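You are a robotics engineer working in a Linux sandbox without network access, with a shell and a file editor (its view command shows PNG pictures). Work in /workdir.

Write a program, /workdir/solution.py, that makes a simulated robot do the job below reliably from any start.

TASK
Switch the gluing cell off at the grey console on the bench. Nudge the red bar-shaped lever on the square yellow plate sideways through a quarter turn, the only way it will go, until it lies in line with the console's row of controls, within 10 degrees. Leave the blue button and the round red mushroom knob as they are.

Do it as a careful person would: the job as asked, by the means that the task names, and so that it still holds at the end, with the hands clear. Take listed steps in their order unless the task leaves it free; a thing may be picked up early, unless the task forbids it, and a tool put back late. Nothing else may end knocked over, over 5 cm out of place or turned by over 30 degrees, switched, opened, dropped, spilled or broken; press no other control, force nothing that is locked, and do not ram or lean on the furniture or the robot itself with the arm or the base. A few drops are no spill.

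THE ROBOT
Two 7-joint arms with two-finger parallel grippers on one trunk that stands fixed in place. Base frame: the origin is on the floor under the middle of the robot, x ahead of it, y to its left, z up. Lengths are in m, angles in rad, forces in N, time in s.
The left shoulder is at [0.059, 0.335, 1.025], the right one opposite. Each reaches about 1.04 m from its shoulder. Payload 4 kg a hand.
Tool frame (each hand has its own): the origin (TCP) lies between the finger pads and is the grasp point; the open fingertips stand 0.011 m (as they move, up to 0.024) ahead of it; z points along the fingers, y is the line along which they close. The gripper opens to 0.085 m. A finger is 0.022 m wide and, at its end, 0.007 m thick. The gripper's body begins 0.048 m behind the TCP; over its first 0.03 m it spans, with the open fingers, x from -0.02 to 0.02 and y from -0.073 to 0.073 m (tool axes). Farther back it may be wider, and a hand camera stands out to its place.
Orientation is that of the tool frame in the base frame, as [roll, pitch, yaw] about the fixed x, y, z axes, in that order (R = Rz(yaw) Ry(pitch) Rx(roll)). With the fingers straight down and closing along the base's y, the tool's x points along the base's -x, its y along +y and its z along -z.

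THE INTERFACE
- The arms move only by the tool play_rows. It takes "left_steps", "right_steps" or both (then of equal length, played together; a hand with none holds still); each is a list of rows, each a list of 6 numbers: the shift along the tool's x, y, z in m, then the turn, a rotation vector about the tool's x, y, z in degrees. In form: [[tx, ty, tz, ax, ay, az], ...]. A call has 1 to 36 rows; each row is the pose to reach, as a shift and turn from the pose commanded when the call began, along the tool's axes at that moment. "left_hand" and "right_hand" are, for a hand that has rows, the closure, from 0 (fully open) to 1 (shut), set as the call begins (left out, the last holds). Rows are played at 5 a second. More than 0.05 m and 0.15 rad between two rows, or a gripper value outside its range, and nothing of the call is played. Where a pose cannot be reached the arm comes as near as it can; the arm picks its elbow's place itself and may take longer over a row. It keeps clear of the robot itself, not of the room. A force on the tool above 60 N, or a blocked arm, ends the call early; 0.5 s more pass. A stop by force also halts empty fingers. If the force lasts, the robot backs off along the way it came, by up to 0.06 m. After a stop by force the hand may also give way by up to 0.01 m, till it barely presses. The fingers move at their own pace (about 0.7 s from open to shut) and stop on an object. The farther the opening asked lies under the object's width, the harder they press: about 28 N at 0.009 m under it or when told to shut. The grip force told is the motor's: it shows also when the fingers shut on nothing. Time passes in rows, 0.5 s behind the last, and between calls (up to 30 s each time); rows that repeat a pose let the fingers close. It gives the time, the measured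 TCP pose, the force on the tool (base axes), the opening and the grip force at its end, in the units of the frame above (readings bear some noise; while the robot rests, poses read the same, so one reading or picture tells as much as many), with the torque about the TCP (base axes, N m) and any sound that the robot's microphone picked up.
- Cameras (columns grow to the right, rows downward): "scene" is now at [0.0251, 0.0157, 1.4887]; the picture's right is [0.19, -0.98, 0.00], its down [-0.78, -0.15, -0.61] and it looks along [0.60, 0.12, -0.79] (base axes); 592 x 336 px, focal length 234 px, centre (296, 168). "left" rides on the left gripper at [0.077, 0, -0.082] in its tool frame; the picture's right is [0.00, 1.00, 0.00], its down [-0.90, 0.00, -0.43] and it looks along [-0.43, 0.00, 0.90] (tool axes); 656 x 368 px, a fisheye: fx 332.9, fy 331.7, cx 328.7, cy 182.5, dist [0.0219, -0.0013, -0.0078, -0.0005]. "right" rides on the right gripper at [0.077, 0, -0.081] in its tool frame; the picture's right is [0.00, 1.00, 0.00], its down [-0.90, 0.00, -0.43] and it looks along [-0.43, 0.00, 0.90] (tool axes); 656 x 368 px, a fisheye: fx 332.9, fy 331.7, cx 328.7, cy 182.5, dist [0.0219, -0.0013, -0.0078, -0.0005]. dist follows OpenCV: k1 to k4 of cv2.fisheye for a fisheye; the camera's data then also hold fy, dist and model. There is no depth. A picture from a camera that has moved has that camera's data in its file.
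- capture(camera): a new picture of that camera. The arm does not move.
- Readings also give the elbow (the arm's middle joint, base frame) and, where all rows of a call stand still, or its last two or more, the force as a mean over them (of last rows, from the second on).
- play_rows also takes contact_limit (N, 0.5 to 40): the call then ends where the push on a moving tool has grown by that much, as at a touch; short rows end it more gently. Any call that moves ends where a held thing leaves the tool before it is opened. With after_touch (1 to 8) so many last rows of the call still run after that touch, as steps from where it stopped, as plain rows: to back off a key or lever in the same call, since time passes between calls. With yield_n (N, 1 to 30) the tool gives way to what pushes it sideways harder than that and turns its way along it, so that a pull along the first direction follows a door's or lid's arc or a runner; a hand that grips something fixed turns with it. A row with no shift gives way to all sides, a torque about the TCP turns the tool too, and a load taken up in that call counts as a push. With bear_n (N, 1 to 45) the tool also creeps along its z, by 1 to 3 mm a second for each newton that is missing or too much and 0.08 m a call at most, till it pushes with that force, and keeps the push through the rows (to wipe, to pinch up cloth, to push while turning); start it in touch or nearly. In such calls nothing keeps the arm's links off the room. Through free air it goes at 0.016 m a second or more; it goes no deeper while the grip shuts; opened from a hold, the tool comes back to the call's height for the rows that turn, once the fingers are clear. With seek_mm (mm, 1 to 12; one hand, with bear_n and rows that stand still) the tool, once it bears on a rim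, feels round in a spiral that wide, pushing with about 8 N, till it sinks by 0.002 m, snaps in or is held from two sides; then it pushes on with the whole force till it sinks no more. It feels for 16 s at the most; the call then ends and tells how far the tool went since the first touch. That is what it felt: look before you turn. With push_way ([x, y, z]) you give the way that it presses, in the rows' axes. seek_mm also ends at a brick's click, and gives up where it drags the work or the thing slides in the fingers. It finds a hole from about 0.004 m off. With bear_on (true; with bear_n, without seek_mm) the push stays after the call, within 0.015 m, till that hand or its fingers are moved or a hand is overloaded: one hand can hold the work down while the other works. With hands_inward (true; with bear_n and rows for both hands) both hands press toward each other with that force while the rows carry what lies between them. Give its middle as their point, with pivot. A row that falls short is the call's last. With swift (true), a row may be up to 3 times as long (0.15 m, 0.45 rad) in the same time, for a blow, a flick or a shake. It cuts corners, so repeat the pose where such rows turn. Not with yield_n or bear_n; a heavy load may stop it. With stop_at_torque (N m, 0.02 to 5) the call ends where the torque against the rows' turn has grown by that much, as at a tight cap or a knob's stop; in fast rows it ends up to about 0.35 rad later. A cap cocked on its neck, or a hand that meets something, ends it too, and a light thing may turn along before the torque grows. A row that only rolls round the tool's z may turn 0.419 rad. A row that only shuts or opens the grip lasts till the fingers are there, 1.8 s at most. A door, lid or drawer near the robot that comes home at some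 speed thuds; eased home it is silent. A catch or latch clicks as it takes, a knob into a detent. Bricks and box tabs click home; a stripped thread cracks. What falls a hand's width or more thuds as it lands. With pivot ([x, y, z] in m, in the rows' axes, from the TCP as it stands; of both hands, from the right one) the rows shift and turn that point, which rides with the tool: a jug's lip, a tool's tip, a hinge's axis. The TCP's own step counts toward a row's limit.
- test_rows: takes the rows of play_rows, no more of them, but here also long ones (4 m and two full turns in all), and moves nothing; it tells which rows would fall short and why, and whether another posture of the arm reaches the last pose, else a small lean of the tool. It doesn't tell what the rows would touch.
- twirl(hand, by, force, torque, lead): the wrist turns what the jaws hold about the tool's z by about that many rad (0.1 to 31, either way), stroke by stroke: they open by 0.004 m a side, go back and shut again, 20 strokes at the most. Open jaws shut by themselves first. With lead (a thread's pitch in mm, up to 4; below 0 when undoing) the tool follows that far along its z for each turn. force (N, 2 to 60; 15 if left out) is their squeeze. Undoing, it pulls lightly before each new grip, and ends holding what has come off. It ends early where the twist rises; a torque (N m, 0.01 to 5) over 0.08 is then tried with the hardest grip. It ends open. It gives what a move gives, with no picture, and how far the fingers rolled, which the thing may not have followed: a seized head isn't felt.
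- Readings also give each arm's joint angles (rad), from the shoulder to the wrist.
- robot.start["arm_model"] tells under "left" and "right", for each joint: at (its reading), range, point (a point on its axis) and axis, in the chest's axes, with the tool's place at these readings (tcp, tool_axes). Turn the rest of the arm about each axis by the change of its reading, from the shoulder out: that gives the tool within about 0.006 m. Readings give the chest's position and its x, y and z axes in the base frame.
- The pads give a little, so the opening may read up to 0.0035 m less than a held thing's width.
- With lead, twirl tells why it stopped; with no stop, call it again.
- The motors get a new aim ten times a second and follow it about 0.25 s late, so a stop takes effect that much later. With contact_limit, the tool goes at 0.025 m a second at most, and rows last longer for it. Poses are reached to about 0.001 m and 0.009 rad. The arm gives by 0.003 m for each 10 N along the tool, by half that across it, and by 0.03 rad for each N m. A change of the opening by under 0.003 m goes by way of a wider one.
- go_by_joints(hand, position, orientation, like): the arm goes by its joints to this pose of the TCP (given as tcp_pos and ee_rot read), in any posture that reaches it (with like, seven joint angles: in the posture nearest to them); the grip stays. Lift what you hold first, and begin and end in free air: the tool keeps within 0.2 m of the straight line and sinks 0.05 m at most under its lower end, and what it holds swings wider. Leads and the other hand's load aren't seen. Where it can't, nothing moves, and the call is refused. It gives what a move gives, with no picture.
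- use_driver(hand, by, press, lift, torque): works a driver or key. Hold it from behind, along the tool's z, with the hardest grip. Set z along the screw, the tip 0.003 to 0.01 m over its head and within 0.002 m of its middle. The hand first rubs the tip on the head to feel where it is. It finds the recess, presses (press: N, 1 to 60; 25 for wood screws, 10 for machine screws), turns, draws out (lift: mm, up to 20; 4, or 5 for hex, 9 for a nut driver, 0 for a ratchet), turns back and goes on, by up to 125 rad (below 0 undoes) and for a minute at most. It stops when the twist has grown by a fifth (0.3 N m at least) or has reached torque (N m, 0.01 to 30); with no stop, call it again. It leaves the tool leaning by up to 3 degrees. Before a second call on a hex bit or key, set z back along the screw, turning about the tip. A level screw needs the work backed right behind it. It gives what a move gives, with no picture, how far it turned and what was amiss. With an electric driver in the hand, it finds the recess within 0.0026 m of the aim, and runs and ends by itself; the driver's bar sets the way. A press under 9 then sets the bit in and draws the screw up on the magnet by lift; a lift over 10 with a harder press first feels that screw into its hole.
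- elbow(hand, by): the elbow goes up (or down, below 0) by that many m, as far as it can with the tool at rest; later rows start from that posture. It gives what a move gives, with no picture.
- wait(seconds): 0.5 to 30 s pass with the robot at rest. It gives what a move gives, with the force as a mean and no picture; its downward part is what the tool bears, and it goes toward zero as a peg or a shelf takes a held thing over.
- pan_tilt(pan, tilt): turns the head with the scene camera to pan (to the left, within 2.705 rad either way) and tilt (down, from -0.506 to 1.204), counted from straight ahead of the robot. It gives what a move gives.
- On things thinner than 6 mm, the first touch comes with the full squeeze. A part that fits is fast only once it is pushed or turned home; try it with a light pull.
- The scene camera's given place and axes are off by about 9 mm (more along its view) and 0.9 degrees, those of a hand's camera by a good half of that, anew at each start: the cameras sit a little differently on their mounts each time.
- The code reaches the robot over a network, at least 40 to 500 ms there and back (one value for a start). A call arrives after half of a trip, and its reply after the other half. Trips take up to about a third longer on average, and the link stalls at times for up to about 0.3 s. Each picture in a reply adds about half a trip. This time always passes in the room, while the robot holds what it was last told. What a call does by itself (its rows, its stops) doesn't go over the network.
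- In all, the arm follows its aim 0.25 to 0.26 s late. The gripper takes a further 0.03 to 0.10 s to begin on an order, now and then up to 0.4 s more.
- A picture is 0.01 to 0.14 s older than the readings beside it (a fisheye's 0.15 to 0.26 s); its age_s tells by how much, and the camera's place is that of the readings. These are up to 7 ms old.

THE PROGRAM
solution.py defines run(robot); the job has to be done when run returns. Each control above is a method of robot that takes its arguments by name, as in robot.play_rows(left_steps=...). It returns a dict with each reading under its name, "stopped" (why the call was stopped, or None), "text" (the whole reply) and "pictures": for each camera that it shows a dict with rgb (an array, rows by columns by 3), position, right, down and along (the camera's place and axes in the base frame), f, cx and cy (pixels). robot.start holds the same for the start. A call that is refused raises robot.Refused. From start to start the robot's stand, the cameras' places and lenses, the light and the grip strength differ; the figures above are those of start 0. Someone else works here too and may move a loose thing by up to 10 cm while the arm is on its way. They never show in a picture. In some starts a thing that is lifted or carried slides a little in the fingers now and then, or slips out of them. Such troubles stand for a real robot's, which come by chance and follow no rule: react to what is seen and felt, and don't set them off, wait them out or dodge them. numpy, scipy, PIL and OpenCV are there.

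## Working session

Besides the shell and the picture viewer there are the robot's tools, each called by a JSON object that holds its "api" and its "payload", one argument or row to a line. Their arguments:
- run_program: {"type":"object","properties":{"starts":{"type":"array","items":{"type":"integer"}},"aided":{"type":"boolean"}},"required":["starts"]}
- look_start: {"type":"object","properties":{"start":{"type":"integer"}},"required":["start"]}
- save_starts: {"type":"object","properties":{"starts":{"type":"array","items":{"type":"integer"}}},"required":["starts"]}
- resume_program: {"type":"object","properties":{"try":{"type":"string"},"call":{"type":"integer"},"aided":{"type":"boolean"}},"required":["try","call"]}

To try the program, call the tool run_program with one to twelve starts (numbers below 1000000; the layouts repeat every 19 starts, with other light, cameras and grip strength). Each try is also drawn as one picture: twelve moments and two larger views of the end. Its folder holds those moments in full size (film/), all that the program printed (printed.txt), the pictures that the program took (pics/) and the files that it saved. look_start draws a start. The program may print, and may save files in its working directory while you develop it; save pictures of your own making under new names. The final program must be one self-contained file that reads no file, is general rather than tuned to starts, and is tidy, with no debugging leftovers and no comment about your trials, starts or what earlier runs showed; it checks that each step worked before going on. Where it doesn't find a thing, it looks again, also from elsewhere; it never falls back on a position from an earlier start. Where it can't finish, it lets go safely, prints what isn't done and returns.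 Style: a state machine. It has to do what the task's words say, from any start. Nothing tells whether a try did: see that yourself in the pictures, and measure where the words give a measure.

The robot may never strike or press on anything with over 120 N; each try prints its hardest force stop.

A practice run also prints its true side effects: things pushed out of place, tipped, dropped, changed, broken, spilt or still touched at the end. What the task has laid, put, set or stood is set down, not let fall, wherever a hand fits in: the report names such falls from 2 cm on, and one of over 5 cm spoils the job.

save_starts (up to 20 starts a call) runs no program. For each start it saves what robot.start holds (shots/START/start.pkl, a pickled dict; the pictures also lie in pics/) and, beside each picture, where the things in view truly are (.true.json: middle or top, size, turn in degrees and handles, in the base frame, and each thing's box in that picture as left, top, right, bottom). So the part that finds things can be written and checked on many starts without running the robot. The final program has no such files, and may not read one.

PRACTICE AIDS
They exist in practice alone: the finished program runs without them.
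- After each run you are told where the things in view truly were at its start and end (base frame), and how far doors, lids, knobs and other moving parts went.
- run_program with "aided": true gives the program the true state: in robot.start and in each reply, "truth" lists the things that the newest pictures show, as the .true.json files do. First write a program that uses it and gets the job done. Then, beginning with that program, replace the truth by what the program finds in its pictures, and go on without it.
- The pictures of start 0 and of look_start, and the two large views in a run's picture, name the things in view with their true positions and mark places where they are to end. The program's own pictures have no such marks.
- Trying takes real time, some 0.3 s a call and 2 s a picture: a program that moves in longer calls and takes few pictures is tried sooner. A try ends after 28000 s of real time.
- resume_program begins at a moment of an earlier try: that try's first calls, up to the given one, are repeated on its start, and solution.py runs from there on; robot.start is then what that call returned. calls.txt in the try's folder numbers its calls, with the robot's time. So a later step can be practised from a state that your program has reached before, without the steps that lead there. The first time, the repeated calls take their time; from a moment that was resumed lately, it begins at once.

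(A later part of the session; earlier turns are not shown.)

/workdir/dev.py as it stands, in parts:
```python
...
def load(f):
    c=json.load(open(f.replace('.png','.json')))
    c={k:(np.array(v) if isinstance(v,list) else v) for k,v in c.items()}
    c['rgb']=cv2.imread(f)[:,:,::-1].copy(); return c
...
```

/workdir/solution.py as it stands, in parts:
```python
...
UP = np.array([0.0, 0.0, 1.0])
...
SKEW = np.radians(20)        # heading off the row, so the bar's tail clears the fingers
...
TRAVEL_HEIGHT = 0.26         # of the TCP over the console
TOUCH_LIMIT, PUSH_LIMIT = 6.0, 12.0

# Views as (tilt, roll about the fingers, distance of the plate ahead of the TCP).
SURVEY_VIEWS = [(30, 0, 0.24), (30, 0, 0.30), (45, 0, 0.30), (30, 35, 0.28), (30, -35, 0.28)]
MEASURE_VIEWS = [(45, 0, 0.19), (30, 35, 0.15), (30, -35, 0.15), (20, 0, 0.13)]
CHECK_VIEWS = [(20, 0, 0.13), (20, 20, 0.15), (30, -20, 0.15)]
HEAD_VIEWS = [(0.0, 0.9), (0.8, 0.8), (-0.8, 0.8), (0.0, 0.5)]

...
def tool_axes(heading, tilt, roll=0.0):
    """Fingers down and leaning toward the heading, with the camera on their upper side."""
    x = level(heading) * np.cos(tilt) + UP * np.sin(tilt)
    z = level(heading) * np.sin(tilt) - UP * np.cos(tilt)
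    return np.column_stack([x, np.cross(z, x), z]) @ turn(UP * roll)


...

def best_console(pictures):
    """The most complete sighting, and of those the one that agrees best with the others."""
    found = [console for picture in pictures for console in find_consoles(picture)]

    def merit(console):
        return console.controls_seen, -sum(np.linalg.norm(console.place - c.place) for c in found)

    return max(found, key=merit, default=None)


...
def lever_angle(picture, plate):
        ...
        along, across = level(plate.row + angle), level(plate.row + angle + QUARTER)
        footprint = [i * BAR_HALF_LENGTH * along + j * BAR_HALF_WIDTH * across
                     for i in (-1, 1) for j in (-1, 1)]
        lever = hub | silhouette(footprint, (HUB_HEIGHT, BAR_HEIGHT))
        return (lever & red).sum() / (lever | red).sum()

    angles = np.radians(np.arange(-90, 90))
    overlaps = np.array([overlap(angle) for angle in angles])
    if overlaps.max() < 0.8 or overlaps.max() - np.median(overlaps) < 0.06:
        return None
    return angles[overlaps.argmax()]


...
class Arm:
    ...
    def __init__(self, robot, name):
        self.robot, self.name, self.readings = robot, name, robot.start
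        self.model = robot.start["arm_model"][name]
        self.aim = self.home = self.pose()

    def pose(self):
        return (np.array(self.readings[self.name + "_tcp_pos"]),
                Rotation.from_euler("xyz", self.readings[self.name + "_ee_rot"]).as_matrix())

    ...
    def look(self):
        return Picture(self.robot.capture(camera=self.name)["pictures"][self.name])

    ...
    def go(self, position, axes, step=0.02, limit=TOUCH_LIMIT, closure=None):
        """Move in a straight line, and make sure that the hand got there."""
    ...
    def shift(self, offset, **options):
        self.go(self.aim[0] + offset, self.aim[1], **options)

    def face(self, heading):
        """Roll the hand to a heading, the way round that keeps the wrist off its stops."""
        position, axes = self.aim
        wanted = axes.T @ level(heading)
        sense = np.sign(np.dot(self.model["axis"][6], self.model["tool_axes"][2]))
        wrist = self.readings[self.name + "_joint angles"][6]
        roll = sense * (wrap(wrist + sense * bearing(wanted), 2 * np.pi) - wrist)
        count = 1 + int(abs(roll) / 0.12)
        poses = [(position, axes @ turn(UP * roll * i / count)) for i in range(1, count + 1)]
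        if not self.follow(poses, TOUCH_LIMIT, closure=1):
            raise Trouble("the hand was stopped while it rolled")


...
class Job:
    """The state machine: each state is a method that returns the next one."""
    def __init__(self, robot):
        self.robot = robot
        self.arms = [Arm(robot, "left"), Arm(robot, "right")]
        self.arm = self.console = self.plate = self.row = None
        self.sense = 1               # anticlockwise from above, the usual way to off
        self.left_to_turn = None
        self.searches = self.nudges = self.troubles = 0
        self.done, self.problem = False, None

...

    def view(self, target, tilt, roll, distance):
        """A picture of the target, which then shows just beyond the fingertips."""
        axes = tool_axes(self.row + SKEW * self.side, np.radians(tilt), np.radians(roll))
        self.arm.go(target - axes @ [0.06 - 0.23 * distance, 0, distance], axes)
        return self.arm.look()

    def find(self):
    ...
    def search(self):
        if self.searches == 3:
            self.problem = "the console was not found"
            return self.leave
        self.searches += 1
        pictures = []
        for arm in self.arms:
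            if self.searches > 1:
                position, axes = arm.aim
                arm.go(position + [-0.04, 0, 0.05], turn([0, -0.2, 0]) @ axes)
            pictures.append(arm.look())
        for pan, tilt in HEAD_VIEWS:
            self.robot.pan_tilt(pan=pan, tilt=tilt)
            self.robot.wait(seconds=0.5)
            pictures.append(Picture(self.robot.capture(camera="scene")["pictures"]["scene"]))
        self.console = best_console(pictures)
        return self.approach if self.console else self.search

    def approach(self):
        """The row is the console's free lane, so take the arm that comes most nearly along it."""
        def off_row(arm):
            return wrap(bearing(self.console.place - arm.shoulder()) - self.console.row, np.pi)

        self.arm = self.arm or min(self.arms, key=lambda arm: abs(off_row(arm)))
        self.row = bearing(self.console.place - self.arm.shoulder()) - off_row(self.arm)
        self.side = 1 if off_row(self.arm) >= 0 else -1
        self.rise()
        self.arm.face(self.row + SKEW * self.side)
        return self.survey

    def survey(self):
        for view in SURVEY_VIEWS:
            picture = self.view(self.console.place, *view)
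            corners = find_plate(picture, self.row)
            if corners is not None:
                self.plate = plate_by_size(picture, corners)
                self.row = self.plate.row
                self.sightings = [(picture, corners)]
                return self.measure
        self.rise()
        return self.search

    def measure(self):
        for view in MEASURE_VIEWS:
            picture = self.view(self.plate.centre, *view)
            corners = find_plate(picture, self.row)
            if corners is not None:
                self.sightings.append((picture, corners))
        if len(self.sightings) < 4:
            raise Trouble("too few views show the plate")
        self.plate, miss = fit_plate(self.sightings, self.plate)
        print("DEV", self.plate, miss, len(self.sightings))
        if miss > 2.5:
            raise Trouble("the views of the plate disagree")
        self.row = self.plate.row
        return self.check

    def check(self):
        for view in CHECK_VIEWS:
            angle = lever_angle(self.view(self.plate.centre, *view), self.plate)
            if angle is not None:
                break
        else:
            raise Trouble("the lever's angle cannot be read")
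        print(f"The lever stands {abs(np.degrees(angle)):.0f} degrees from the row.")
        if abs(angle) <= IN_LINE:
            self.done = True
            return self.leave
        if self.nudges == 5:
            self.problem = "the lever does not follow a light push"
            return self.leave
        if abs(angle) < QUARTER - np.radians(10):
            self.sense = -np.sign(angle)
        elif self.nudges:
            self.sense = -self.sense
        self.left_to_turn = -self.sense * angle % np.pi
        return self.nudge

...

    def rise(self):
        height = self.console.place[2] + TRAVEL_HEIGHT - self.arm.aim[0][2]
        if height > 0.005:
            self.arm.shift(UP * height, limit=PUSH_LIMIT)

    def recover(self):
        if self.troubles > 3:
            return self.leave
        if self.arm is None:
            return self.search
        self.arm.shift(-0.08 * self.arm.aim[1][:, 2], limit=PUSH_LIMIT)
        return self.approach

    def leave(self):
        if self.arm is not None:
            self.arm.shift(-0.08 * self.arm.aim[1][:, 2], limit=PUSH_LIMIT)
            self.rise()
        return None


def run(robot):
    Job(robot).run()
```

{"api": "run_program", "payload": {
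  "starts": [0,1,2]
}}

```text
start 0: the program ran to its end; ended at 65 s after 23 calls; force stops 0; side effects: none; picture: runs/008_start0/film.png
truly, at the start (base frame, m): main switch middle [0.8, -0.013, 0.848], turned to 90.0 degrees (shut 0.0, open 90.0); emergency stop middle [0.692, 0.095, 0.868], slid to 0.0 (shut 0.0, open 0.007); curing time dial middle [0.716, 0.352, 0.907], turned to 0.0 degrees (shut 0.0, open 90.0); curing start button middle [0.603, 0.472, 0.903], slid to -0.0 (shut 0.0, open 0.004); short curing box cord middle [0.511, 0.021, 0.754]; check button middle [0.753, 0.046, 0.843], slid to -0.0 (shut 0.0, open 0.004); spray bottle trigger middle [0.858, 0.239, 0.985], turned to -0.0 degrees (shut 0.0, open 20.0); spray bottle middle [0.873, 0.272, 0.895], turned 65.0 degrees
truly, at the end (base frame, m): main switch middle [0.8, -0.013, 0.848], turned to 0.0 degrees (shut 0.0, open 90.0); emergency stop middle [0.692, 0.095, 0.868], slid to 0.0 (shut 0.0, open 0.007); check button middle [0.753, 0.046, 0.843], slid to -0.0 (shut 0.0, open 0.004); glue pump middle [0.825, -0.143, 0.934], slid to -0.0 (shut 0.0, open 0.013); spray bottle trigger middle [0.858, 0.239, 0.985], turned to -0.0 degrees (shut 0.0, open 20.0); mixing stick middle [0.896, 0.118, 0.831], turned 135.0 degrees; glue pot middle [0.813, -0.156, 0.831], turned 135.0 degrees; stick pot middle [0.884, 0.106, 0.797], turned 135.0 degrees; curing time dial middle [0.716, 0.352, 0.907], turned to 0.0 degrees (shut 0.0, open 90.0); spray bottle middle [0.873, 0.272, 0.895], turned 65.0 degrees; sample cup middle [0.958, 0.032, 0.793], turned 135.0 degrees; short curing box cord middle [0.511, 0.021, 0.754]; sprue offcut middle [0.971, 0.159, 0.779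], turned 135.0 degrees; scrap tin middle [0.976, 0.177, 0.785], turned 135.0 degrees
truly, parts that move: main switch turns from 0 (shut) to 90 (open) degrees: 90 at the start, -0 to 90 on the way, 0 at the end; emergency stop slides from 0 (shut) to 7 (open) mm: 0 at the start, 0 to 0 on the way, 0 at the end; curing time dial turns from 0 (shut) to 90 (open) degrees: 0 at the start, 0 to 0 on the way, 0 at the end; curing start button slides from 0 (shut) to 4 (open) mm: -0 at the start, -0 to -0 on the way, -0 at the end; check button slides from 0 (shut) to 4 (open) mm: -0 at the start, -0 to -0 on the way, -0 at the end; spray bottle trigger turns from 0 (shut) to 20 (open) degrees: -0 at the start, -0 to -0 on the way, -0 at the end; glue pump slides from 0 (shut) to 13 (open) mm: -0 at the start, -0 to -0 on the way, -0 at the end; bench scale tare button slides from 0 (shut) to 2 (open) mm: -0 at the start, -0 to -0 on the way, -0 at the end
DEV Plate(centre=array([ 0.80054144, -0.01292312,  0.83583144]), row=np.float64(-0.7826471627825287), camera_shift=array([ 0.00072759, -0.0015934 ,  0.00412651]), camera_turn=array([-0.00247226,  0.01077629,  0.00046576])) 0.3918490717840936 5
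The lever stands 89 degrees from the row.
DEV None [-5.9, -2.2, 0.0] [-0.00277243 -0.00257263  0.00098395] 48.4 True
The lever stands 0 degrees from the row.
Done: the lever lies in line with the row of controls.

start 1: the program ran to its end; ended at 67 s after 23 calls; force stops 0; side effects: none; picture: runs/008_start1/film.png
truly, at the start (base frame, m): main switch middle [0.694, 0.023, 0.848], turned to 90.0 degrees (shut 0.0, open 90.0); curing time dial middle [0.61, 0.387, 0.907], turned to 0.0 degrees (shut 0.0, open 90.0); emergency stop middle [0.586, 0.131, 0.868], slid to 0.0 (shut 0.0, open 0.007); spray bottle trigger middle [0.752, 0.274, 0.985], turned to -0.0 degrees (shut 0.0, open 20.0); curing start button middle [0.497, 0.507, 0.903], slid to -0.0 (shut 0.0, open 0.004); check button middle [0.647, 0.081, 0.843], slid to -0.0 (shut 0.0, open 0.004); glue pump middle [0.719, -0.108, 0.934], slid to -0.0 (shut 0.0, open 0.013); spray bottle middle [0.767, 0.308, 0.895], turned 65.0 degrees; short curing box cord middle [0.405, 0.056, 0.754]; glue pot middle [0.707, -0.12, 0.831], turned 135.0 degrees; mixing stick middle [0.79, 0.154, 0.831], turned 135.0 degrees; stick pot middle [0.778, 0.141, 0.797], turned 135.0 degrees
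truly, at the end (base frame, m): main switch middle [0.694, 0.023, 0.848], turned to 0.0 degrees (shut 0.0, open 90.0); emergency stop middle [0.586, 0.131, 0.868], slid to 0.0 (shut 0.0, open 0.007); check button middle [0.647, 0.081, 0.843], slid to -0.0 (shut 0.0, open 0.004); glue pump middle [0.719, -0.108, 0.934], slid to -0.0 (shut 0.0, open 0.013); spray bottle trigger middle [0.752, 0.274, 0.985], turned to -0.0 degrees (shut 0.0, open 20.0); mixing stick middle [0.79, 0.154, 0.831], turned 135.0 degrees; glue pot middle [0.707, -0.12, 0.831], turned 135.0 degrees; stick pot middle [0.778, 0.141, 0.797], turned 135.0 degrees; curing time dial middle [0.61, 0.387, 0.907], turned to 0.0 degrees (shut 0.0, open 90.0); spray bottle middle [0.767, 0.308, 0.895], turned 65.0 degrees; sample cup middle [0.852, 0.067, 0.793], turned 135.0 degrees; short curing box cord middle [0.405, 0.056, 0.754]; sprue offcut middle [0.865, 0.195, 0.779], turned 135.0 degrees; sprue offcut middle [0.857, 0.225, 0.779], turned 135.0 degrees; scrap tin middle [0.87, 0.212, 0.785], turned 135.0 degrees
truly, parts that move: main switch turns from 0 (shut) to 90 (open) degrees: 90 at the start, -0 to 90 on the way, 0 at the end; curing time dial turns from 0 (shut) to 90 (open) degrees: 0 at the start, 0 to 0 on the way, 0 at the end; emergency stop slides from 0 (shut) to 7 (open) mm: 0 at the start, 0 to 0 on the way, 0 at the end; spray bottle trigger turns from 0 (shut) to 20 (open) degrees: -0 at the start, -0 to -0 on the way, -0 at the end; curing start button slides from 0 (shut) to 4 (open) mm: -0 at the start, -0 to -0 on the way, -0 at the end; check button slides from 0 (shut) to 4 (open) mm: -0 at the start, -0 to -0 on the way, -0 at the end; glue pump slides from 0 (shut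) to 13 (open) mm: -0 at the start, -0 to -0 on the way, -0 at the end; bench scale tare button slides from 0 (shut) to 2 (open) mm: -0 at the start, -0 to -0 on the way, -0 at the end
DEV Plate(centre=array([0.69448216, 0.02276617, 0.83576617]), row=np.float64(-0.7828874946945146), camera_shift=array([0.0028372 , 0.00207376, 0.00501691]), camera_turn=array([-0.0102573 ,  0.00582029,  0.00238502])) 0.2655833305342899 5
The lever stands 90 degrees from the row.
DEV None [-7.4, -2.2, 1.1] [-0.00301067 -0.00286516  0.00074922] 49.0 True
The lever stands 0 degrees from the row.
Done: the lever lies in line with the row of controls.

start 2: the program ran to its end; ended at 74 s after 23 calls; force stops 0; side effects: none; picture: runs/008_start2/film.png
truly, at the start (base frame, m): main switch middle [0.73, -0.013, 0.848], turned to 90.0 degrees (shut 0.0, open 90.0); emergency stop middle [0.622, 0.095, 0.868], slid to 0.0 (shut 0.0, open 0.007); curing time dial middle [0.645, 0.352, 0.907], turned to 0.0 degrees (shut 0.0, open 90.0); spray bottle trigger middle [0.787, 0.239, 0.985], turned to -0.0 degrees (shut 0.0, open 20.0); check button middle [0.682, 0.046, 0.843], slid to -0.0 (shut 0.0, open 0.004); curing start button middle [0.532, 0.472, 0.903], slid to -0.0 (shut 0.0, open 0.004); glue pump middle [0.755, -0.143, 0.934], slid to -0.0 (shut 0.0, open 0.013); short curing box cord middle [0.441, 0.021, 0.754]; spray bottle middle [0.803, 0.272, 0.895], turned 65.0 degrees; glue pot middle [0.742, -0.156, 0.831], turned 135.0 degrees; mixing stick middle [0.825, 0.118, 0.831], turned 135.0 degrees; stick pot middle [0.813, 0.106, 0.797], turned 135.0 degrees
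truly, at the end (base frame, m): main switch middle [0.73, -0.013, 0.848], turned to 0.0 degrees (shut 0.0, open 90.0); emergency stop middle [0.622, 0.095, 0.868], slid to 0.0 (shut 0.0, open 0.007); check button middle [0.682, 0.046, 0.843], slid to -0.0 (shut 0.0, open 0.004); glue pump middle [0.755, -0.143, 0.934], slid to -0.0 (shut 0.0, open 0.013); spray bottle trigger middle [0.787, 0.239, 0.985], turned to -0.0 degrees (shut 0.0, open 20.0); mixing stick middle [0.825, 0.118, 0.831], turned 135.0 degrees; glue pot middle [0.742, -0.156, 0.831], turned 135.0 degrees; stick pot middle [0.813, 0.106, 0.797], turned 135.0 degrees; curing time dial middle [0.645, 0.352, 0.907], turned to 0.0 degrees (shut 0.0, open 90.0); spray bottle middle [0.803, 0.272, 0.895], turned 65.0 degrees; sample cup middle [0.887, 0.032, 0.793], turned 135.0 degrees; short curing box cord middle [0.441, 0.021, 0.754]; sprue offcut middle [0.901, 0.159, 0.779], turned 135.0 degrees
truly, parts that move: main switch turns from 0 (shut) to 90 (open) degrees: 90 at the start, -0 to 90 on the way, 0 at the end; emergency stop slides from 0 (shut) to 7 (open) mm: 0 at the start, 0 to 0 on the way, 0 at the end; curing time dial turns from 0 (shut) to 90 (open) degrees: 0 at the start, 0 to 0 on the way, 0 at the end; spray bottle trigger turns from 0 (shut) to 20 (open) degrees: -0 at the start, -0 to -0 on the way, -0 at the end; check button slides from 0 (shut) to 4 (open) mm: -0 at the start, -0 to -0 on the way, -0 at the end; curing start button slides from 0 (shut) to 4 (open) mm: -0 at the start, -0 to -0 on the way, -0 at the end; glue pump slides from 0 (shut) to 13 (open) mm: -0 at the start, -0 to -0 on the way, -0 at the end; bench scale tare button slides from 0 (shut) to 2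 (open) mm: -0 at the start, -0 to -0 on the way, -0 at the end
DEV Plate(centre=array([ 0.72995945, -0.01235466,  0.83598695]), row=np.float64(-0.7819522190059638), camera_shift=array([ 0.00066799, -0.00102332,  0.00165038]), camera_turn=array([-0.00861928, -0.00335579, -0.00448161])) 0.4923997285003077 5
The lever stands 89 degrees from the row.
DEV None [-4.9, -2.1, 0.6] [-0.00299761 -0.00293173  0.00082844] 54.5 True
The lever stands 0 degrees from the row.
Done: the lever lies in line with the row of controls.
```

View /workdir/runs/008_start2/film.png

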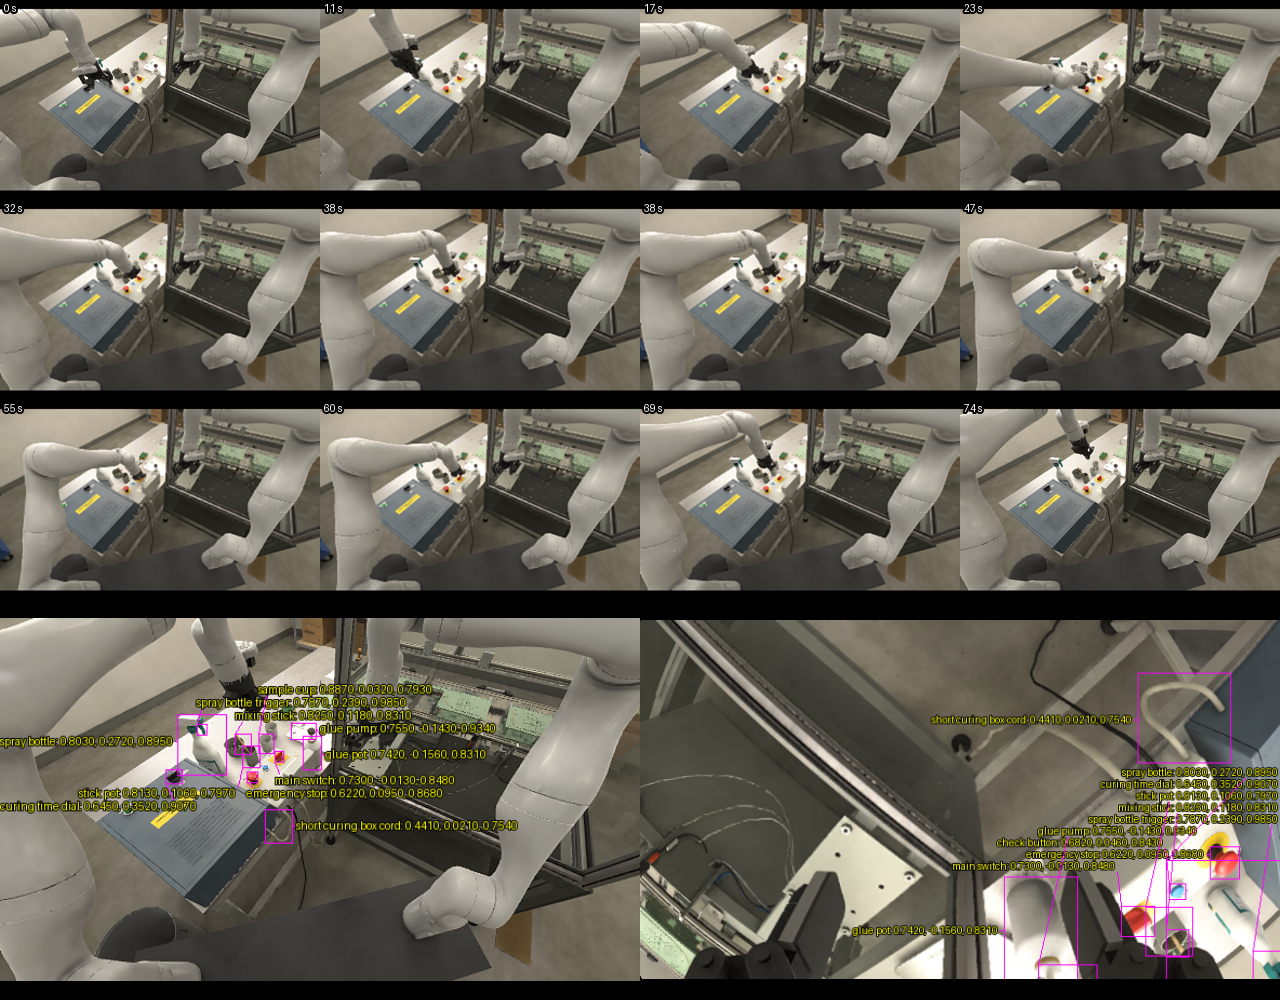

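```bash
cd /workdir; cat runs/008_start2/calls.txt; python3 - <<'E'
import cv2,numpy as np,glob
fs=sorted(glob.glob('runs/008_start2/pics/*.png'))[3:]
print(fs)
ims=[cv2.resize(cv2.imread(f),(656,368)) for f in fs]
while len(ims)%2: ims.append(ims[0]*0)
cv2.imwrite('pics/a.png',np.vstack([np.hstack(ims[i:i+2]) for i in range(0,len(ims),2)]))
E
```

```text
1 4.3 s play_rows
2 10.3 s play_rows
3 16.5 s play_rows
4 16.9 s capture
5 23.1 s play_rows
6 23.5 s capture
7 27.2 s play_rows
8 27.7 s capture
9 31.9 s play_rows
10 32.3 s capture
11 35.3 s play_rows
12 35.7 s capture
13 37.5 s play_rows
14 37.9 s capture
15 41.7 s play_rows
16 47.2 s play_rows
17 54.5 s play_rows
18 56.8 s play_rows
19 59.8 s play_rows
20 63.8 s play_rows
21 64.2 s capture
22 69.1 s play_rows
23 74.0 s play_rows
['runs/008_start2/pics/006_left.png', 'runs/008_start2/pics/009_left.png', 'runs/008_start2/pics/011_left.png', 'runs/008_start2/pics/014_left.png', 'runs/008_start2/pics/016_left.png', 'runs/008_start2/pics/019_left.png', 'runs/008_start2/pics/029_left.png']
```

View /workdir/pics/a.png

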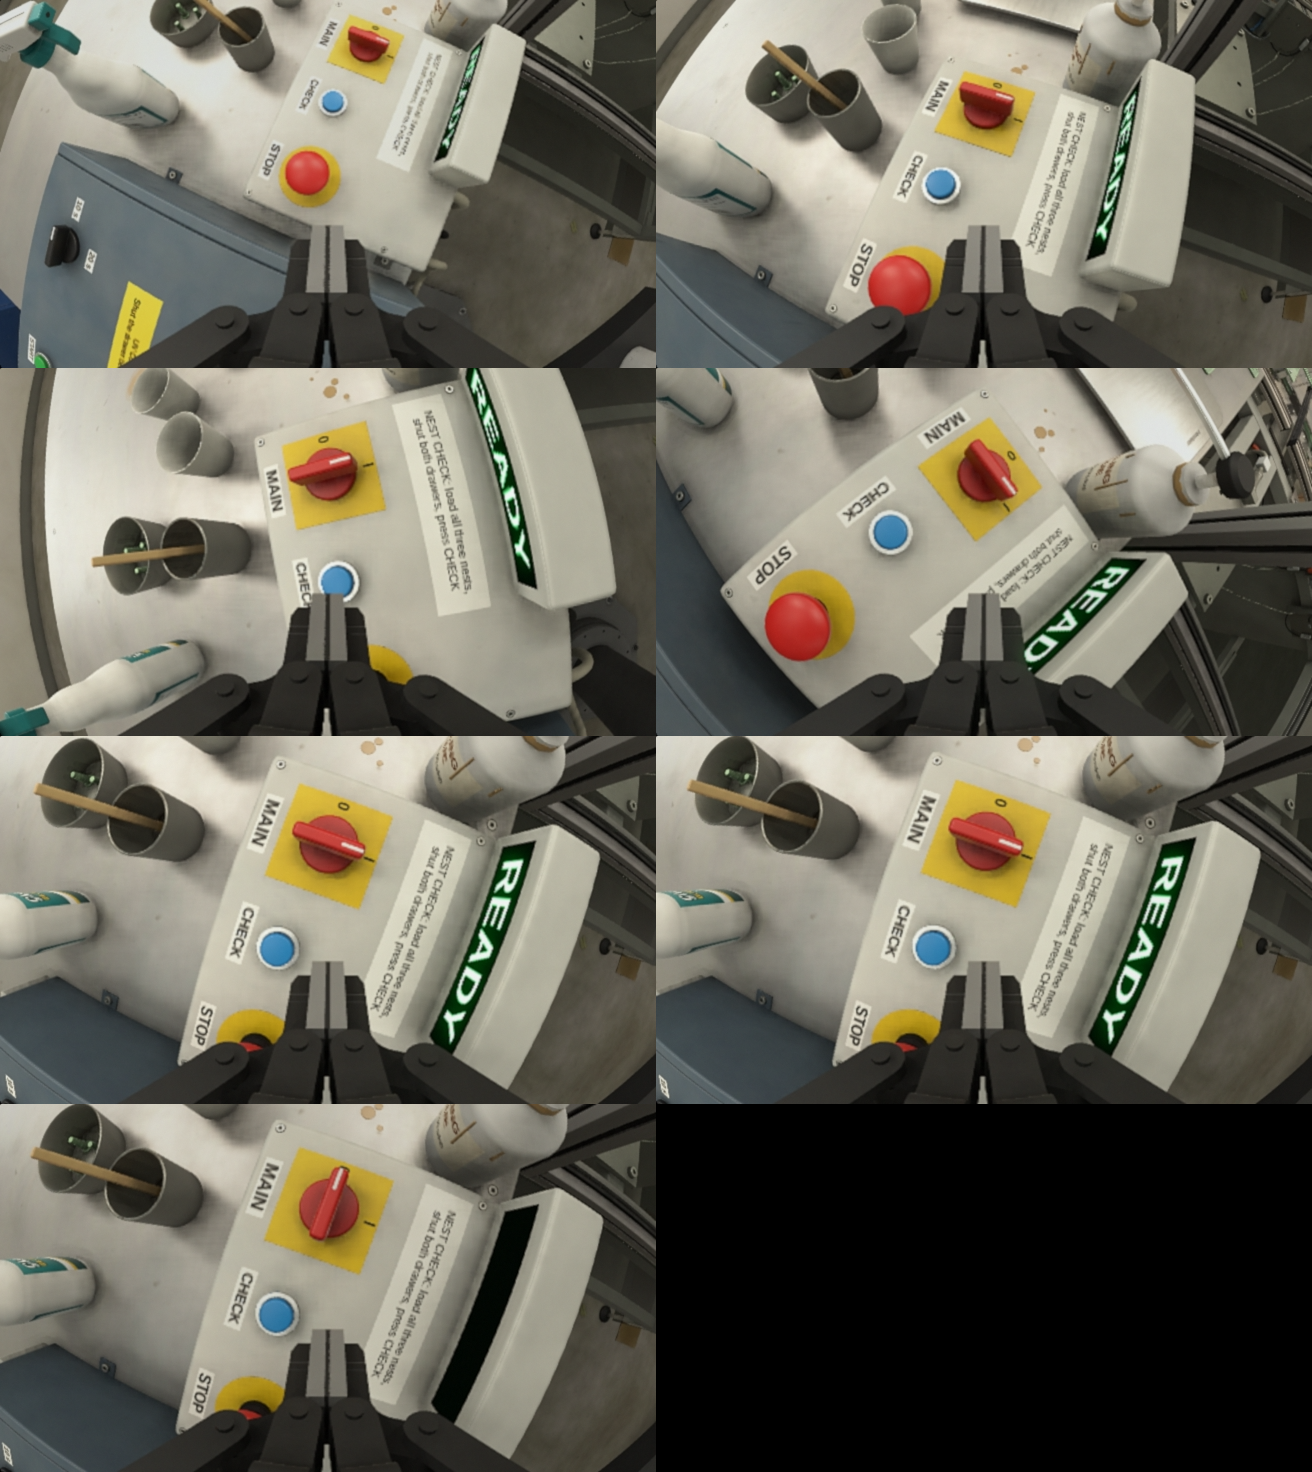

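```bash
cd /workdir; python3 - <<'E'
s=open('solution.py').read()
def rep(a,b):
    global s
    assert s.count(a)==1,(a,s.count(a))
    s=s.replace(a,b)
rep('''TOUCH_LIMIT, PUSH_LIMIT = 6.0, 12.0

# Views as (tilt, roll about the fingers, distance of the plate ahead of the TCP).
SURVEY_VIEWS = [(30, 0, 0.24), (30, 0, 0.30), (45, 0, 0.30), (30, 35, 0.28), (30, -35, 0.28)]
MEASURE_VIEWS = [(45, 0, 0.19), (30, 35, 0.15), (30, -35, 0.15), (20, 0, 0.13)]
CHECK_VIEWS = [(20, 0, 0.13), (20, 20, 0.15), (30, -20, 0.15)]
''','''TOUCH_LIMIT, PUSH_LIMIT = 6.0, 14.0
MOST_SEARCHES, MOST_NUDGES, MOST_TROUBLES = 3, 5, 3

# Views of the hand's camera: the fingers' tilt and roll (degrees), the target's distance (m)
# and its angle above the picture's middle (degrees), where the fingers do not hide it.
SURVEY_VIEWS = [(30, 0, 0.34, 4), (30, 0, 0.40, 12), (40, 30, 0.38, 4), (40, -30, 0.38, 4)]
MEASURE_VIEWS = [(42, 0, 0.28, 10), (30, 35, 0.24, 11), (30, -35, 0.24, 11), (20, 0, 0.22, 12)]
CHECK_VIEWS = [(20, 0, 0.22, 12), (20, 20, 0.24, 12), (30, -20, 0.24, 11)]
''')
rep('''        self.aim = self.home = self.pose()
''','''        self.aim = position, axes = self.pose()
        camera = robot.start["pictures"][name]
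        self.eye, self.along, self.down = np.array(
            [camera["position"] - position, camera["along"], camera["down"]]) @ axes
''')
rep('''    def face(self, heading):''','''    def view(self, target, heading, tilt, roll, distance, above):
        """Take a picture of the target from one of the views."""
        tilt, roll, above = np.radians([tilt, roll, above])
        axes = tool_axes(heading, tilt, roll)
        sight = self.along * np.cos(above) - self.down * np.sin(above)
        self.go(target - axes @ (self.eye + distance * sight), axes)
        print("DEV", self.readings[self.name + "_joint angles"], self.aim[0].round(3))
        return self.look()

    def face(self, heading):''')
rep('''    def view(self, target, tilt, roll, distance):
        """A picture of the target, which then shows just beyond the fingertips."""
        axes = tool_axes(self.row + SKEW * self.side, np.radians(tilt), np.radians(roll))
        self.arm.go(target - axes @ [0.06 - 0.23 * distance, 0, distance], axes)
        return self.arm.look()
''','''    def view(self, target, view):
        return self.arm.view(target, self.row + self.skew, *view)

    def rise(self):
        height = self.travel_height - self.arm.aim[0][2]
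        if height > 0.005:
            self.arm.shift(UP * height, limit=PUSH_LIMIT)

    def withdraw(self):
        self.arm.shift(-0.08 * self.arm.aim[1][:, 2], limit=PUSH_LIMIT)
''')
rep('''        self.arm = self.console = self.plate = self.row = None
        self.sense = 1               # anticlockwise from above, the usual way to off
        self.left_to_turn = None
''','''        self.arm = self.console = self.plate = self.sightings = None
        self.row = self.skew = self.travel_height = self.left_to_turn = None
        self.sense = 1               # anticlockwise from above, the usual way to off
''')
rep('''        self.side = 1 if off_row(self.arm) >= 0 else -1
        self.rise()
        self.arm.face(self.row + SKEW * self.side)
''','''        self.skew = np.clip(off_row(self.arm), -SKEW, SKEW)
        self.travel_height = self.console.place[2] + TRAVEL_HEIGHT
        self.rise()
        self.arm.face(self.row + self.skew)
''')
s=s.replace("self.view(self.console.place, *view)","self.view(self.console.place, view)").replace("self.view(self.plate.centre, *view)","self.view(self.plate.centre, view)")
rep("self.searches == 3","self.searches == MOST_SEARCHES")
rep("self.nudges == 5","self.nudges == MOST_NUDGES")
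a=s.rindex("    def rise(self):");b=s.index("def run(robot):")
s=s[:a]+'''    def recover(self):
        if self.troubles > MOST_TROUBLES:
            return self.leave
        if self.arm is not None:
            self.withdraw()
        return self.approach if self.console else self.search

    def leave(self):
        if self.arm is not None:
            self.withdraw()
            self.rise()
        return None


'''+s[b:]
rep('''    if overlaps.max() < 0.8''','''    print("DEV iou", overlaps.max(), np.median(overlaps))
    if overlaps.max() < 0.8''')
open('solution.py','w').write(s)
open('main_dev.py','w').write(s)
s+='''

_find, _nudge = Job.find, Job.nudge
def run(robot):
    global OVERRUN
    job = Job(robot)
    x = robot.start["left_tcp_pos"][0]
    mode = {0.5074: 0, 0.4835: 1}.get(round(x, 4), 2)
    print("FAULT MODE", mode)
    if mode == 0:
        job.sense = -1
    if mode == 1:
        g = globals(); real = best_console; n = [0]
        def flaky(p):
            n[0] += 1
            c = real(p); print("DEV console", c)
            return c if n[0] > 3 else None
        g["best_console"] = flaky
    if mode == 2:
        def nudge(self):
            global OVERRUN
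            OVERRUN = np.radians([-45, -17, 8, 8, 8][self.nudges])
            return _nudge(self)
        Job.nudge = nudge
    job.run()
'''
open('solution.py','w').write(s)
import pickle,os
print({(c,tuple(sorted(p))) for d in os.listdir('shots') for c,p in pickle.load(open(f'shots/{d}/start.pkl','rb'))['pictures'].items()})
E
```

```text
{('scene', ('age_s', 'along', 'cx', 'cy', 'down', 'f', 'position', 'rgb', 'right')), ('right', ('age_s', 'along', 'cx', 'cy', 'dist', 'down', 'f', 'fy', 'model', 'position', 'rgb', 'right')), ('left', ('age_s', 'along', 'cx', 'cy', 'dist', 'down', 'f', 'fy', 'model', 'position', 'rgb', 'right'))}
```

{"api": "run_program", "payload": {
  "starts": [0,1,2],
  "aided": true
}}

```text
start 0: the program ran to its end; ended at 86 s after 30 calls; force stops 0; side effects: none; picture: runs/009_start0/film.png
truly, at the start (base frame, m): main switch middle [0.8, -0.013, 0.848], turned to 90.0 degrees (shut 0.0, open 90.0); emergency stop middle [0.692, 0.095, 0.868], slid to 0.0 (shut 0.0, open 0.007); curing time dial middle [0.716, 0.352, 0.907], turned to 0.0 degrees (shut 0.0, open 90.0); curing start button middle [0.603, 0.472, 0.903], slid to -0.0 (shut 0.0, open 0.004); short curing box cord middle [0.511, 0.021, 0.754]; check button middle [0.753, 0.046, 0.843], slid to -0.0 (shut 0.0, open 0.004); spray bottle trigger middle [0.858, 0.239, 0.985], turned to -0.0 degrees (shut 0.0, open 20.0); spray bottle middle [0.873, 0.272, 0.895], turned 65.0 degrees
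truly, at the end (base frame, m): main switch middle [0.8, -0.013, 0.848], turned to 0.0 degrees (shut 0.0, open 90.0); emergency stop middle [0.692, 0.095, 0.868], slid to 0.0 (shut 0.0, open 0.007); check button middle [0.753, 0.046, 0.843], slid to -0.0 (shut 0.0, open 0.004); glue pump middle [0.825, -0.143, 0.934], slid to -0.0 (shut 0.0, open 0.013); spray bottle trigger middle [0.858, 0.239, 0.985], turned to -0.0 degrees (shut 0.0, open 20.0); mixing stick middle [0.896, 0.118, 0.831], turned 135.0 degrees; glue pot middle [0.813, -0.156, 0.831], turned 135.0 degrees; stick pot middle [0.884, 0.106, 0.797], turned 135.0 degrees; curing time dial middle [0.716, 0.352, 0.907], turned to 0.0 degrees (shut 0.0, open 90.0); spray bottle middle [0.873, 0.272, 0.895], turned 65.0 degrees; sample cup middle [0.958, 0.032, 0.793], turned 135.0 degrees; short curing box cord middle [0.511, 0.021, 0.754]; sprue offcut middle [0.971, 0.159, 0.779], turned 135.0 degrees; scrap tin middle [0.976, 0.177, 0.785], turned 135.0 degrees
truly, parts that move: main switch turns from 0 (shut) to 90 (open) degrees: 90 at the start, -0 to 90 on the way, 0 at the end; emergency stop slides from 0 (shut) to 7 (open) mm: 0 at the start, 0 to 0 on the way, 0 at the end; curing time dial turns from 0 (shut) to 90 (open) degrees: 0 at the start, 0 to 0 on the way, 0 at the end; curing start button slides from 0 (shut) to 4 (open) mm: -0 at the start, -0 to -0 on the way, -0 at the end; check button slides from 0 (shut) to 4 (open) mm: -0 at the start, -0 to -0 on the way, -0 at the end; spray bottle trigger turns from 0 (shut) to 20 (open) degrees: -0 at the start, -0 to -0 on the way, -0 at the end; glue pump slides from 0 (shut) to 13 (open) mm: -0 at the start, -0 to -0 on the way, -0 at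 the end; curing drawer slides from 0 (shut) to 360 (open) mm: 0 at the start, 0 to 0 on the way, 0 at the end
FAULT MODE 0
DEV [0.278, 0.478, -0.133, 1.316, 0.079, 0.826, -0.024] [0.67  0.095 1.063]
DEV [0.387, 0.552, -0.063, 1.614, 0.134, 0.246, -0.12] [0.685 0.044 0.978]
DEV [0.265, 0.745, -0.29, 1.196, 0.304, 0.712, 0.431] [0.726 0.036 0.963]
DEV [0.452, 0.723, 0.017, 1.203, -0.009, 0.691, -0.613] [0.718 0.018 0.963]
DEV [0.384, 0.899, -0.12, 0.815, 0.11, 1.082, -0.045] [0.738 0.019 0.955]
DEV Plate(centre=array([ 0.80073914, -0.01318207,  0.83550134]), row=np.float64(-0.780962717241941), camera_shift=array([ 0.00147157, -0.00186604,  0.00440812]), camera_turn=array([-0.00295392,  0.00888747, -0.00156911])) 0.2590926075215616 5
DEV [0.391, 0.906, -0.119, 0.81, 0.112, 1.079, -0.052] [0.737 0.015 0.951]
DEV iou 0.9518964342493754 0.8083209532635918
The lever stands 90 degrees from the row.
DEV stopped in row 12 (left hand): the force on the tool changed by as much as was asked; the commanded pose now lies on the row's line, as far along as the tool got [-1.2, 0.8, -1.5] [-0.00664633  0.02573936 -0.00028595] 45.7 False
DEV [0.396, 0.901, -0.11, 0.819, 0.106, 1.07, -0.054] [0.737 0.015 0.951]
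DEV iou 0.950726353659092 0.8065681381934701
The lever stands 89 degrees from the row.
DEV None [-5.3, -1.7, 1.0] [-0.00238751 -0.002991    0.00091405] 69.6 True
DEV [0.394, 0.901, -0.108, 0.82, 0.103, 1.068, -0.049] [0.737 0.015 0.951]
DEV iou 0.9545496323529412 0.8033377177843464
The lever stands 1 degrees from the row.
Done: the lever lies in line with the row of controls.

start 1: the program ran to its end; ended at 124 s after 68 calls; force stops 0; side effects: none; picture: runs/009_start1/film.png
truly, at the start (base frame, m): main switch middle [0.694, 0.023, 0.848], turned to 90.0 degrees (shut 0.0, open 90.0); curing time dial middle [0.61, 0.387, 0.907], turned to 0.0 degrees (shut 0.0, open 90.0); emergency stop middle [0.586, 0.131, 0.868], slid to 0.0 (shut 0.0, open 0.007); spray bottle trigger middle [0.752, 0.274, 0.985], turned to -0.0 degrees (shut 0.0, open 20.0); curing start button middle [0.497, 0.507, 0.903], slid to -0.0 (shut 0.0, open 0.004); check button middle [0.647, 0.081, 0.843], slid to -0.0 (shut 0.0, open 0.004); glue pump middle [0.719, -0.108, 0.934], slid to -0.0 (shut 0.0, open 0.013); spray bottle middle [0.767, 0.308, 0.895], turned 65.0 degrees; short curing box cord middle [0.405, 0.056, 0.754]; glue pot middle [0.707, -0.12, 0.831], turned 135.0 degrees; mixing stick middle [0.79, 0.154, 0.831], turned 135.0 degrees; stick pot middle [0.778, 0.141, 0.797], turned 135.0 degrees
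truly, at the end (base frame, m): main switch middle [0.694, 0.023, 0.848], turned to 0.0 degrees (shut 0.0, open 90.0); emergency stop middle [0.586, 0.131, 0.868], slid to 0.0 (shut 0.0, open 0.007); check button middle [0.647, 0.081, 0.843], slid to -0.0 (shut 0.0, open 0.004); glue pump middle [0.719, -0.108, 0.934], slid to -0.0 (shut 0.0, open 0.013); spray bottle trigger middle [0.752, 0.274, 0.985], turned to -0.0 degrees (shut 0.0, open 20.0); mixing stick middle [0.79, 0.154, 0.831], turned 135.0 degrees; glue pot middle [0.707, -0.12, 0.831], turned 135.0 degrees; stick pot middle [0.778, 0.141, 0.797], turned 135.0 degrees; curing time dial middle [0.61, 0.387, 0.907], turned to 0.0 degrees (shut 0.0, open 90.0); spray bottle middle [0.767, 0.308, 0.895], turned 65.0 degrees; sample cup middle [0.852, 0.067, 0.793], turned 135.0 degrees; short curing box cord middle [0.405, 0.056, 0.754]; sprue offcut middle [0.865, 0.195, 0.779], turned 135.0 degrees; scrap tin middle [0.87, 0.212, 0.785], turned 135.0 degrees
truly, parts that move: main switch turns from 0 (shut) to 90 (open) degrees: 90 at the start, -0 to 90 on the way, 0 at the end; curing time dial turns from 0 (shut) to 90 (open) degrees: 0 at the start, 0 to 0 on the way, 0 at the end; emergency stop slides from 0 (shut) to 7 (open) mm: 0 at the start, 0 to 0 on the way, 0 at the end; spray bottle trigger turns from 0 (shut) to 20 (open) degrees: -0 at the start, -0 to -0 on the way, -0 at the end; curing start button slides from 0 (shut) to 4 (open) mm: -0 at the start, -0 to -0 on the way, -0 at the end; check button slides from 0 (shut) to 4 (open) mm: -0 at the start, -0 to -0 on the way, -0 at the end; glue pump slides from 0 (shut) to 13 (open) mm: -0 at the start, -0 to -0 on the way, -0 at the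 end; curing drawer slides from 0 (shut) to 360 (open) mm: 0 at the start, 0 to 0 on the way, 0 at the end
FAULT MODE 1
DEV console Console(controls_seen=2, place=array([0.63657815, 0.0771704 , 0.83444619]), row=np.float64(-0.7410348854419246))
DEV console Console(controls_seen=2, place=array([0.63779176, 0.07578696, 0.83878182]), row=np.float64(-0.7415400799473414))
DEV console Console(controls_seen=2, place=array([0.63440913, 0.0756684 , 0.84199378]), row=np.float64(-0.73290387952956))
DEV console Console(controls_seen=2, place=array([0.63569679, 0.07550756, 0.84101944]), row=np.float64(-0.7418853135645685))
DEV [-1.885, -0.576, -1.698, 1.618, -0.925, 1.061, 0.759] [0.566 0.107 1.069]
DEV [-1.972, -0.597, -1.96, 1.937, -1.492, 0.661, 1.344] [0.587 0.082 0.98 ]
DEV [-2.117, -0.742, -2.0, 1.592, -1.121, 0.897, 1.506] [0.628 0.072 0.966]
DEV [-2.023, -0.838, -1.827, 1.59, -1.236, 1.011, 0.298] [0.619 0.055 0.966]
DEV [-2.176, -0.894, -1.918, 1.314, -1.051, 1.199, 0.696] [0.64  0.056 0.958]
DEV Plate(centre=array([0.69500241, 0.02282057, 0.83537746]), row=np.float64(-0.7888122700400207), camera_shift=array([0.00296774, 0.00136525, 0.00580352]), camera_turn=array([-0.01108414,  0.00267481,  0.00755351])) 0.21626385844767188 5
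DEV [-2.161, -0.89, -1.92, 1.346, -1.056, 1.183, 0.716] [0.633 0.054 0.951]
DEV iou 0.9546669082016213 0.8079558119355452
The lever stands 90 degrees from the row.
DEV None [-6.0, -2.9, 1.5] [-2.57013106e-03 -3.89955096e-03 -6.20733353e-05] 106.5 True
DEV [-2.168, -0.887, -1.936, 1.342, -1.047, 1.175, 0.714] [0.633 0.054 0.951]
DEV iou 0.9516084685180094 0.7973782735601452
The lever stands 1 degrees from the row.
Done: the lever lies in line with the row of controls.

start 2: the program ran to its end; ended at 120 s after 37 calls; force stops 0; side effects: none; picture: runs/009_start2/film.png
truly, at the start (base frame, m): main switch middle [0.73, -0.013, 0.848], turned to 90.0 degrees (shut 0.0, open 90.0); emergency stop middle [0.622, 0.095, 0.868], slid to 0.0 (shut 0.0, open 0.007); curing time dial middle [0.645, 0.352, 0.907], turned to 0.0 degrees (shut 0.0, open 90.0); spray bottle trigger middle [0.787, 0.239, 0.985], turned to -0.0 degrees (shut 0.0, open 20.0); check button middle [0.682, 0.046, 0.843], slid to -0.0 (shut 0.0, open 0.004); curing start button middle [0.532, 0.472, 0.903], slid to -0.0 (shut 0.0, open 0.004); glue pump middle [0.755, -0.143, 0.934], slid to -0.0 (shut 0.0, open 0.013); short curing box cord middle [0.441, 0.021, 0.754]; spray bottle middle [0.803, 0.272, 0.895], turned 65.0 degrees; glue pot middle [0.742, -0.156, 0.831], turned 135.0 degrees; mixing stick middle [0.825, 0.118, 0.831], turned 135.0 degrees; stick pot middle [0.813, 0.106, 0.797], turned 135.0 degrees
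truly, at the end (base frame, m): main switch middle [0.73, -0.013, 0.848], turned to 0.0 degrees (shut 0.0, open 90.0); emergency stop middle [0.622, 0.095, 0.868], slid to 0.0 (shut 0.0, open 0.007); check button middle [0.682, 0.046, 0.843], slid to -0.0 (shut 0.0, open 0.004); glue pump middle [0.755, -0.143, 0.934], slid to -0.0 (shut 0.0, open 0.013); spray bottle trigger middle [0.787, 0.239, 0.985], turned to -0.0 degrees (shut 0.0, open 20.0); mixing stick middle [0.825, 0.118, 0.831], turned 135.0 degrees; glue pot middle [0.742, -0.156, 0.831], turned 135.0 degrees; stick pot middle [0.813, 0.106, 0.797], turned 135.0 degrees; curing time dial middle [0.645, 0.352, 0.907], turned to 0.0 degrees (shut 0.0, open 90.0); spray bottle middle [0.803, 0.272, 0.895], turned 65.0 degrees; sample cup middle [0.887, 0.032, 0.793], turned 135.0 degrees; short curing box cord middle [0.441, 0.021, 0.754]; sprue offcut middle [0.901, 0.159, 0.779], turned 135.0 degrees; scrap tin middle [0.905, 0.177, 0.785], turned 135.0 degrees
truly, parts that move: main switch turns from 0 (shut) to 90 (open) degrees: 90 at the start, -0 to 90 on the way, 0 at the end; emergency stop slides from 0 (shut) to 7 (open) mm: 0 at the start, 0 to 0 on the way, 0 at the end; curing time dial turns from 0 (shut) to 90 (open) degrees: 0 at the start, 0 to 0 on the way, 0 at the end; spray bottle trigger turns from 0 (shut) to 20 (open) degrees: -0 at the start, -0 to -0 on the way, -0 at the end; check button slides from 0 (shut) to 4 (open) mm: -0 at the start, -0 to -0 on the way, -0 at the end; curing start button slides from 0 (shut) to 4 (open) mm: -0 at the start, -0 to -0 on the way, -0 at the end; glue pump slides from 0 (shut) to 13 (open) mm: -0 at the start, -0 to -0 on the way, -0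 at the end; curing drawer slides from 0 (shut) to 360 (open) mm: 0 at the start, 0 to 0 on the way, 0 at the end
FAULT MODE 2
DEV [0.253, 0.353, -0.234, 1.461, 0.119, 0.815, -0.08] [0.607 0.083 1.08 ]
DEV [0.389, 0.438, -0.103, 1.824, 0.23, 0.152, -0.199] [0.619 0.046 0.977]
DEV [0.218, 0.625, -0.384, 1.449, 0.389, 0.604, 0.349] [0.659 0.035 0.962]
DEV [0.456, 0.586, -0.049, 1.466, 0.058, 0.565, -0.658] [0.649 0.019 0.962]
DEV [0.347, 0.745, -0.243, 1.138, 0.208, 0.932, -0.113] [0.67  0.019 0.954]
DEV Plate(centre=array([ 0.72990009, -0.01237665,  0.83605965]), row=np.float64(-0.7837903773533803), camera_shift=array([ 0.00077164, -0.00062116,  0.00170569]), camera_turn=array([-0.0071296 , -0.00391844, -0.00323284])) 0.3581225332376926 5
DEV [0.346, 0.742, -0.243, 1.152, 0.208, 0.922, -0.113] [0.669 0.02  0.952]
DEV iou 0.950653713455602 0.8095066132481801
The lever stands 89 degrees from the row.
DEV None [-0.7, 0.8, -1.0] [-6.52052802e-04  5.67549143e-04  5.57400180e-05] 52.8 False
DEV [0.353, 0.737, -0.229, 1.162, 0.197, 0.908, -0.117] [0.669 0.02  0.952]
DEV iou 0.9446034992047262 0.804521676102369
The lever stands 52 degrees from the row.
DEV None [-2.6, -1.1, 0.0] [-0.00018033 -0.00085314  0.00035574] 76.4 False
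DEV [0.36, 0.74, -0.22, 1.154, 0.195, 0.918, -0.108] [0.669 0.02  0.952]
DEV iou 0.9494317922504678 0.8098795373355647
The lever stands 23 degrees from the row.
DEV None [-5.9, -0.9, 1.4] [-0.00301931 -0.00263451  0.00055574] 100.4 True
DEV [0.34, 0.74, -0.258, 1.157, 0.229, 0.92, -0.131] [0.669 0.02  0.952]
DEV iou 0.9532898963017344 0.8036780234793601
The lever stands 0 degrees from the row.
Done: the lever lies in line with the row of controls.
```

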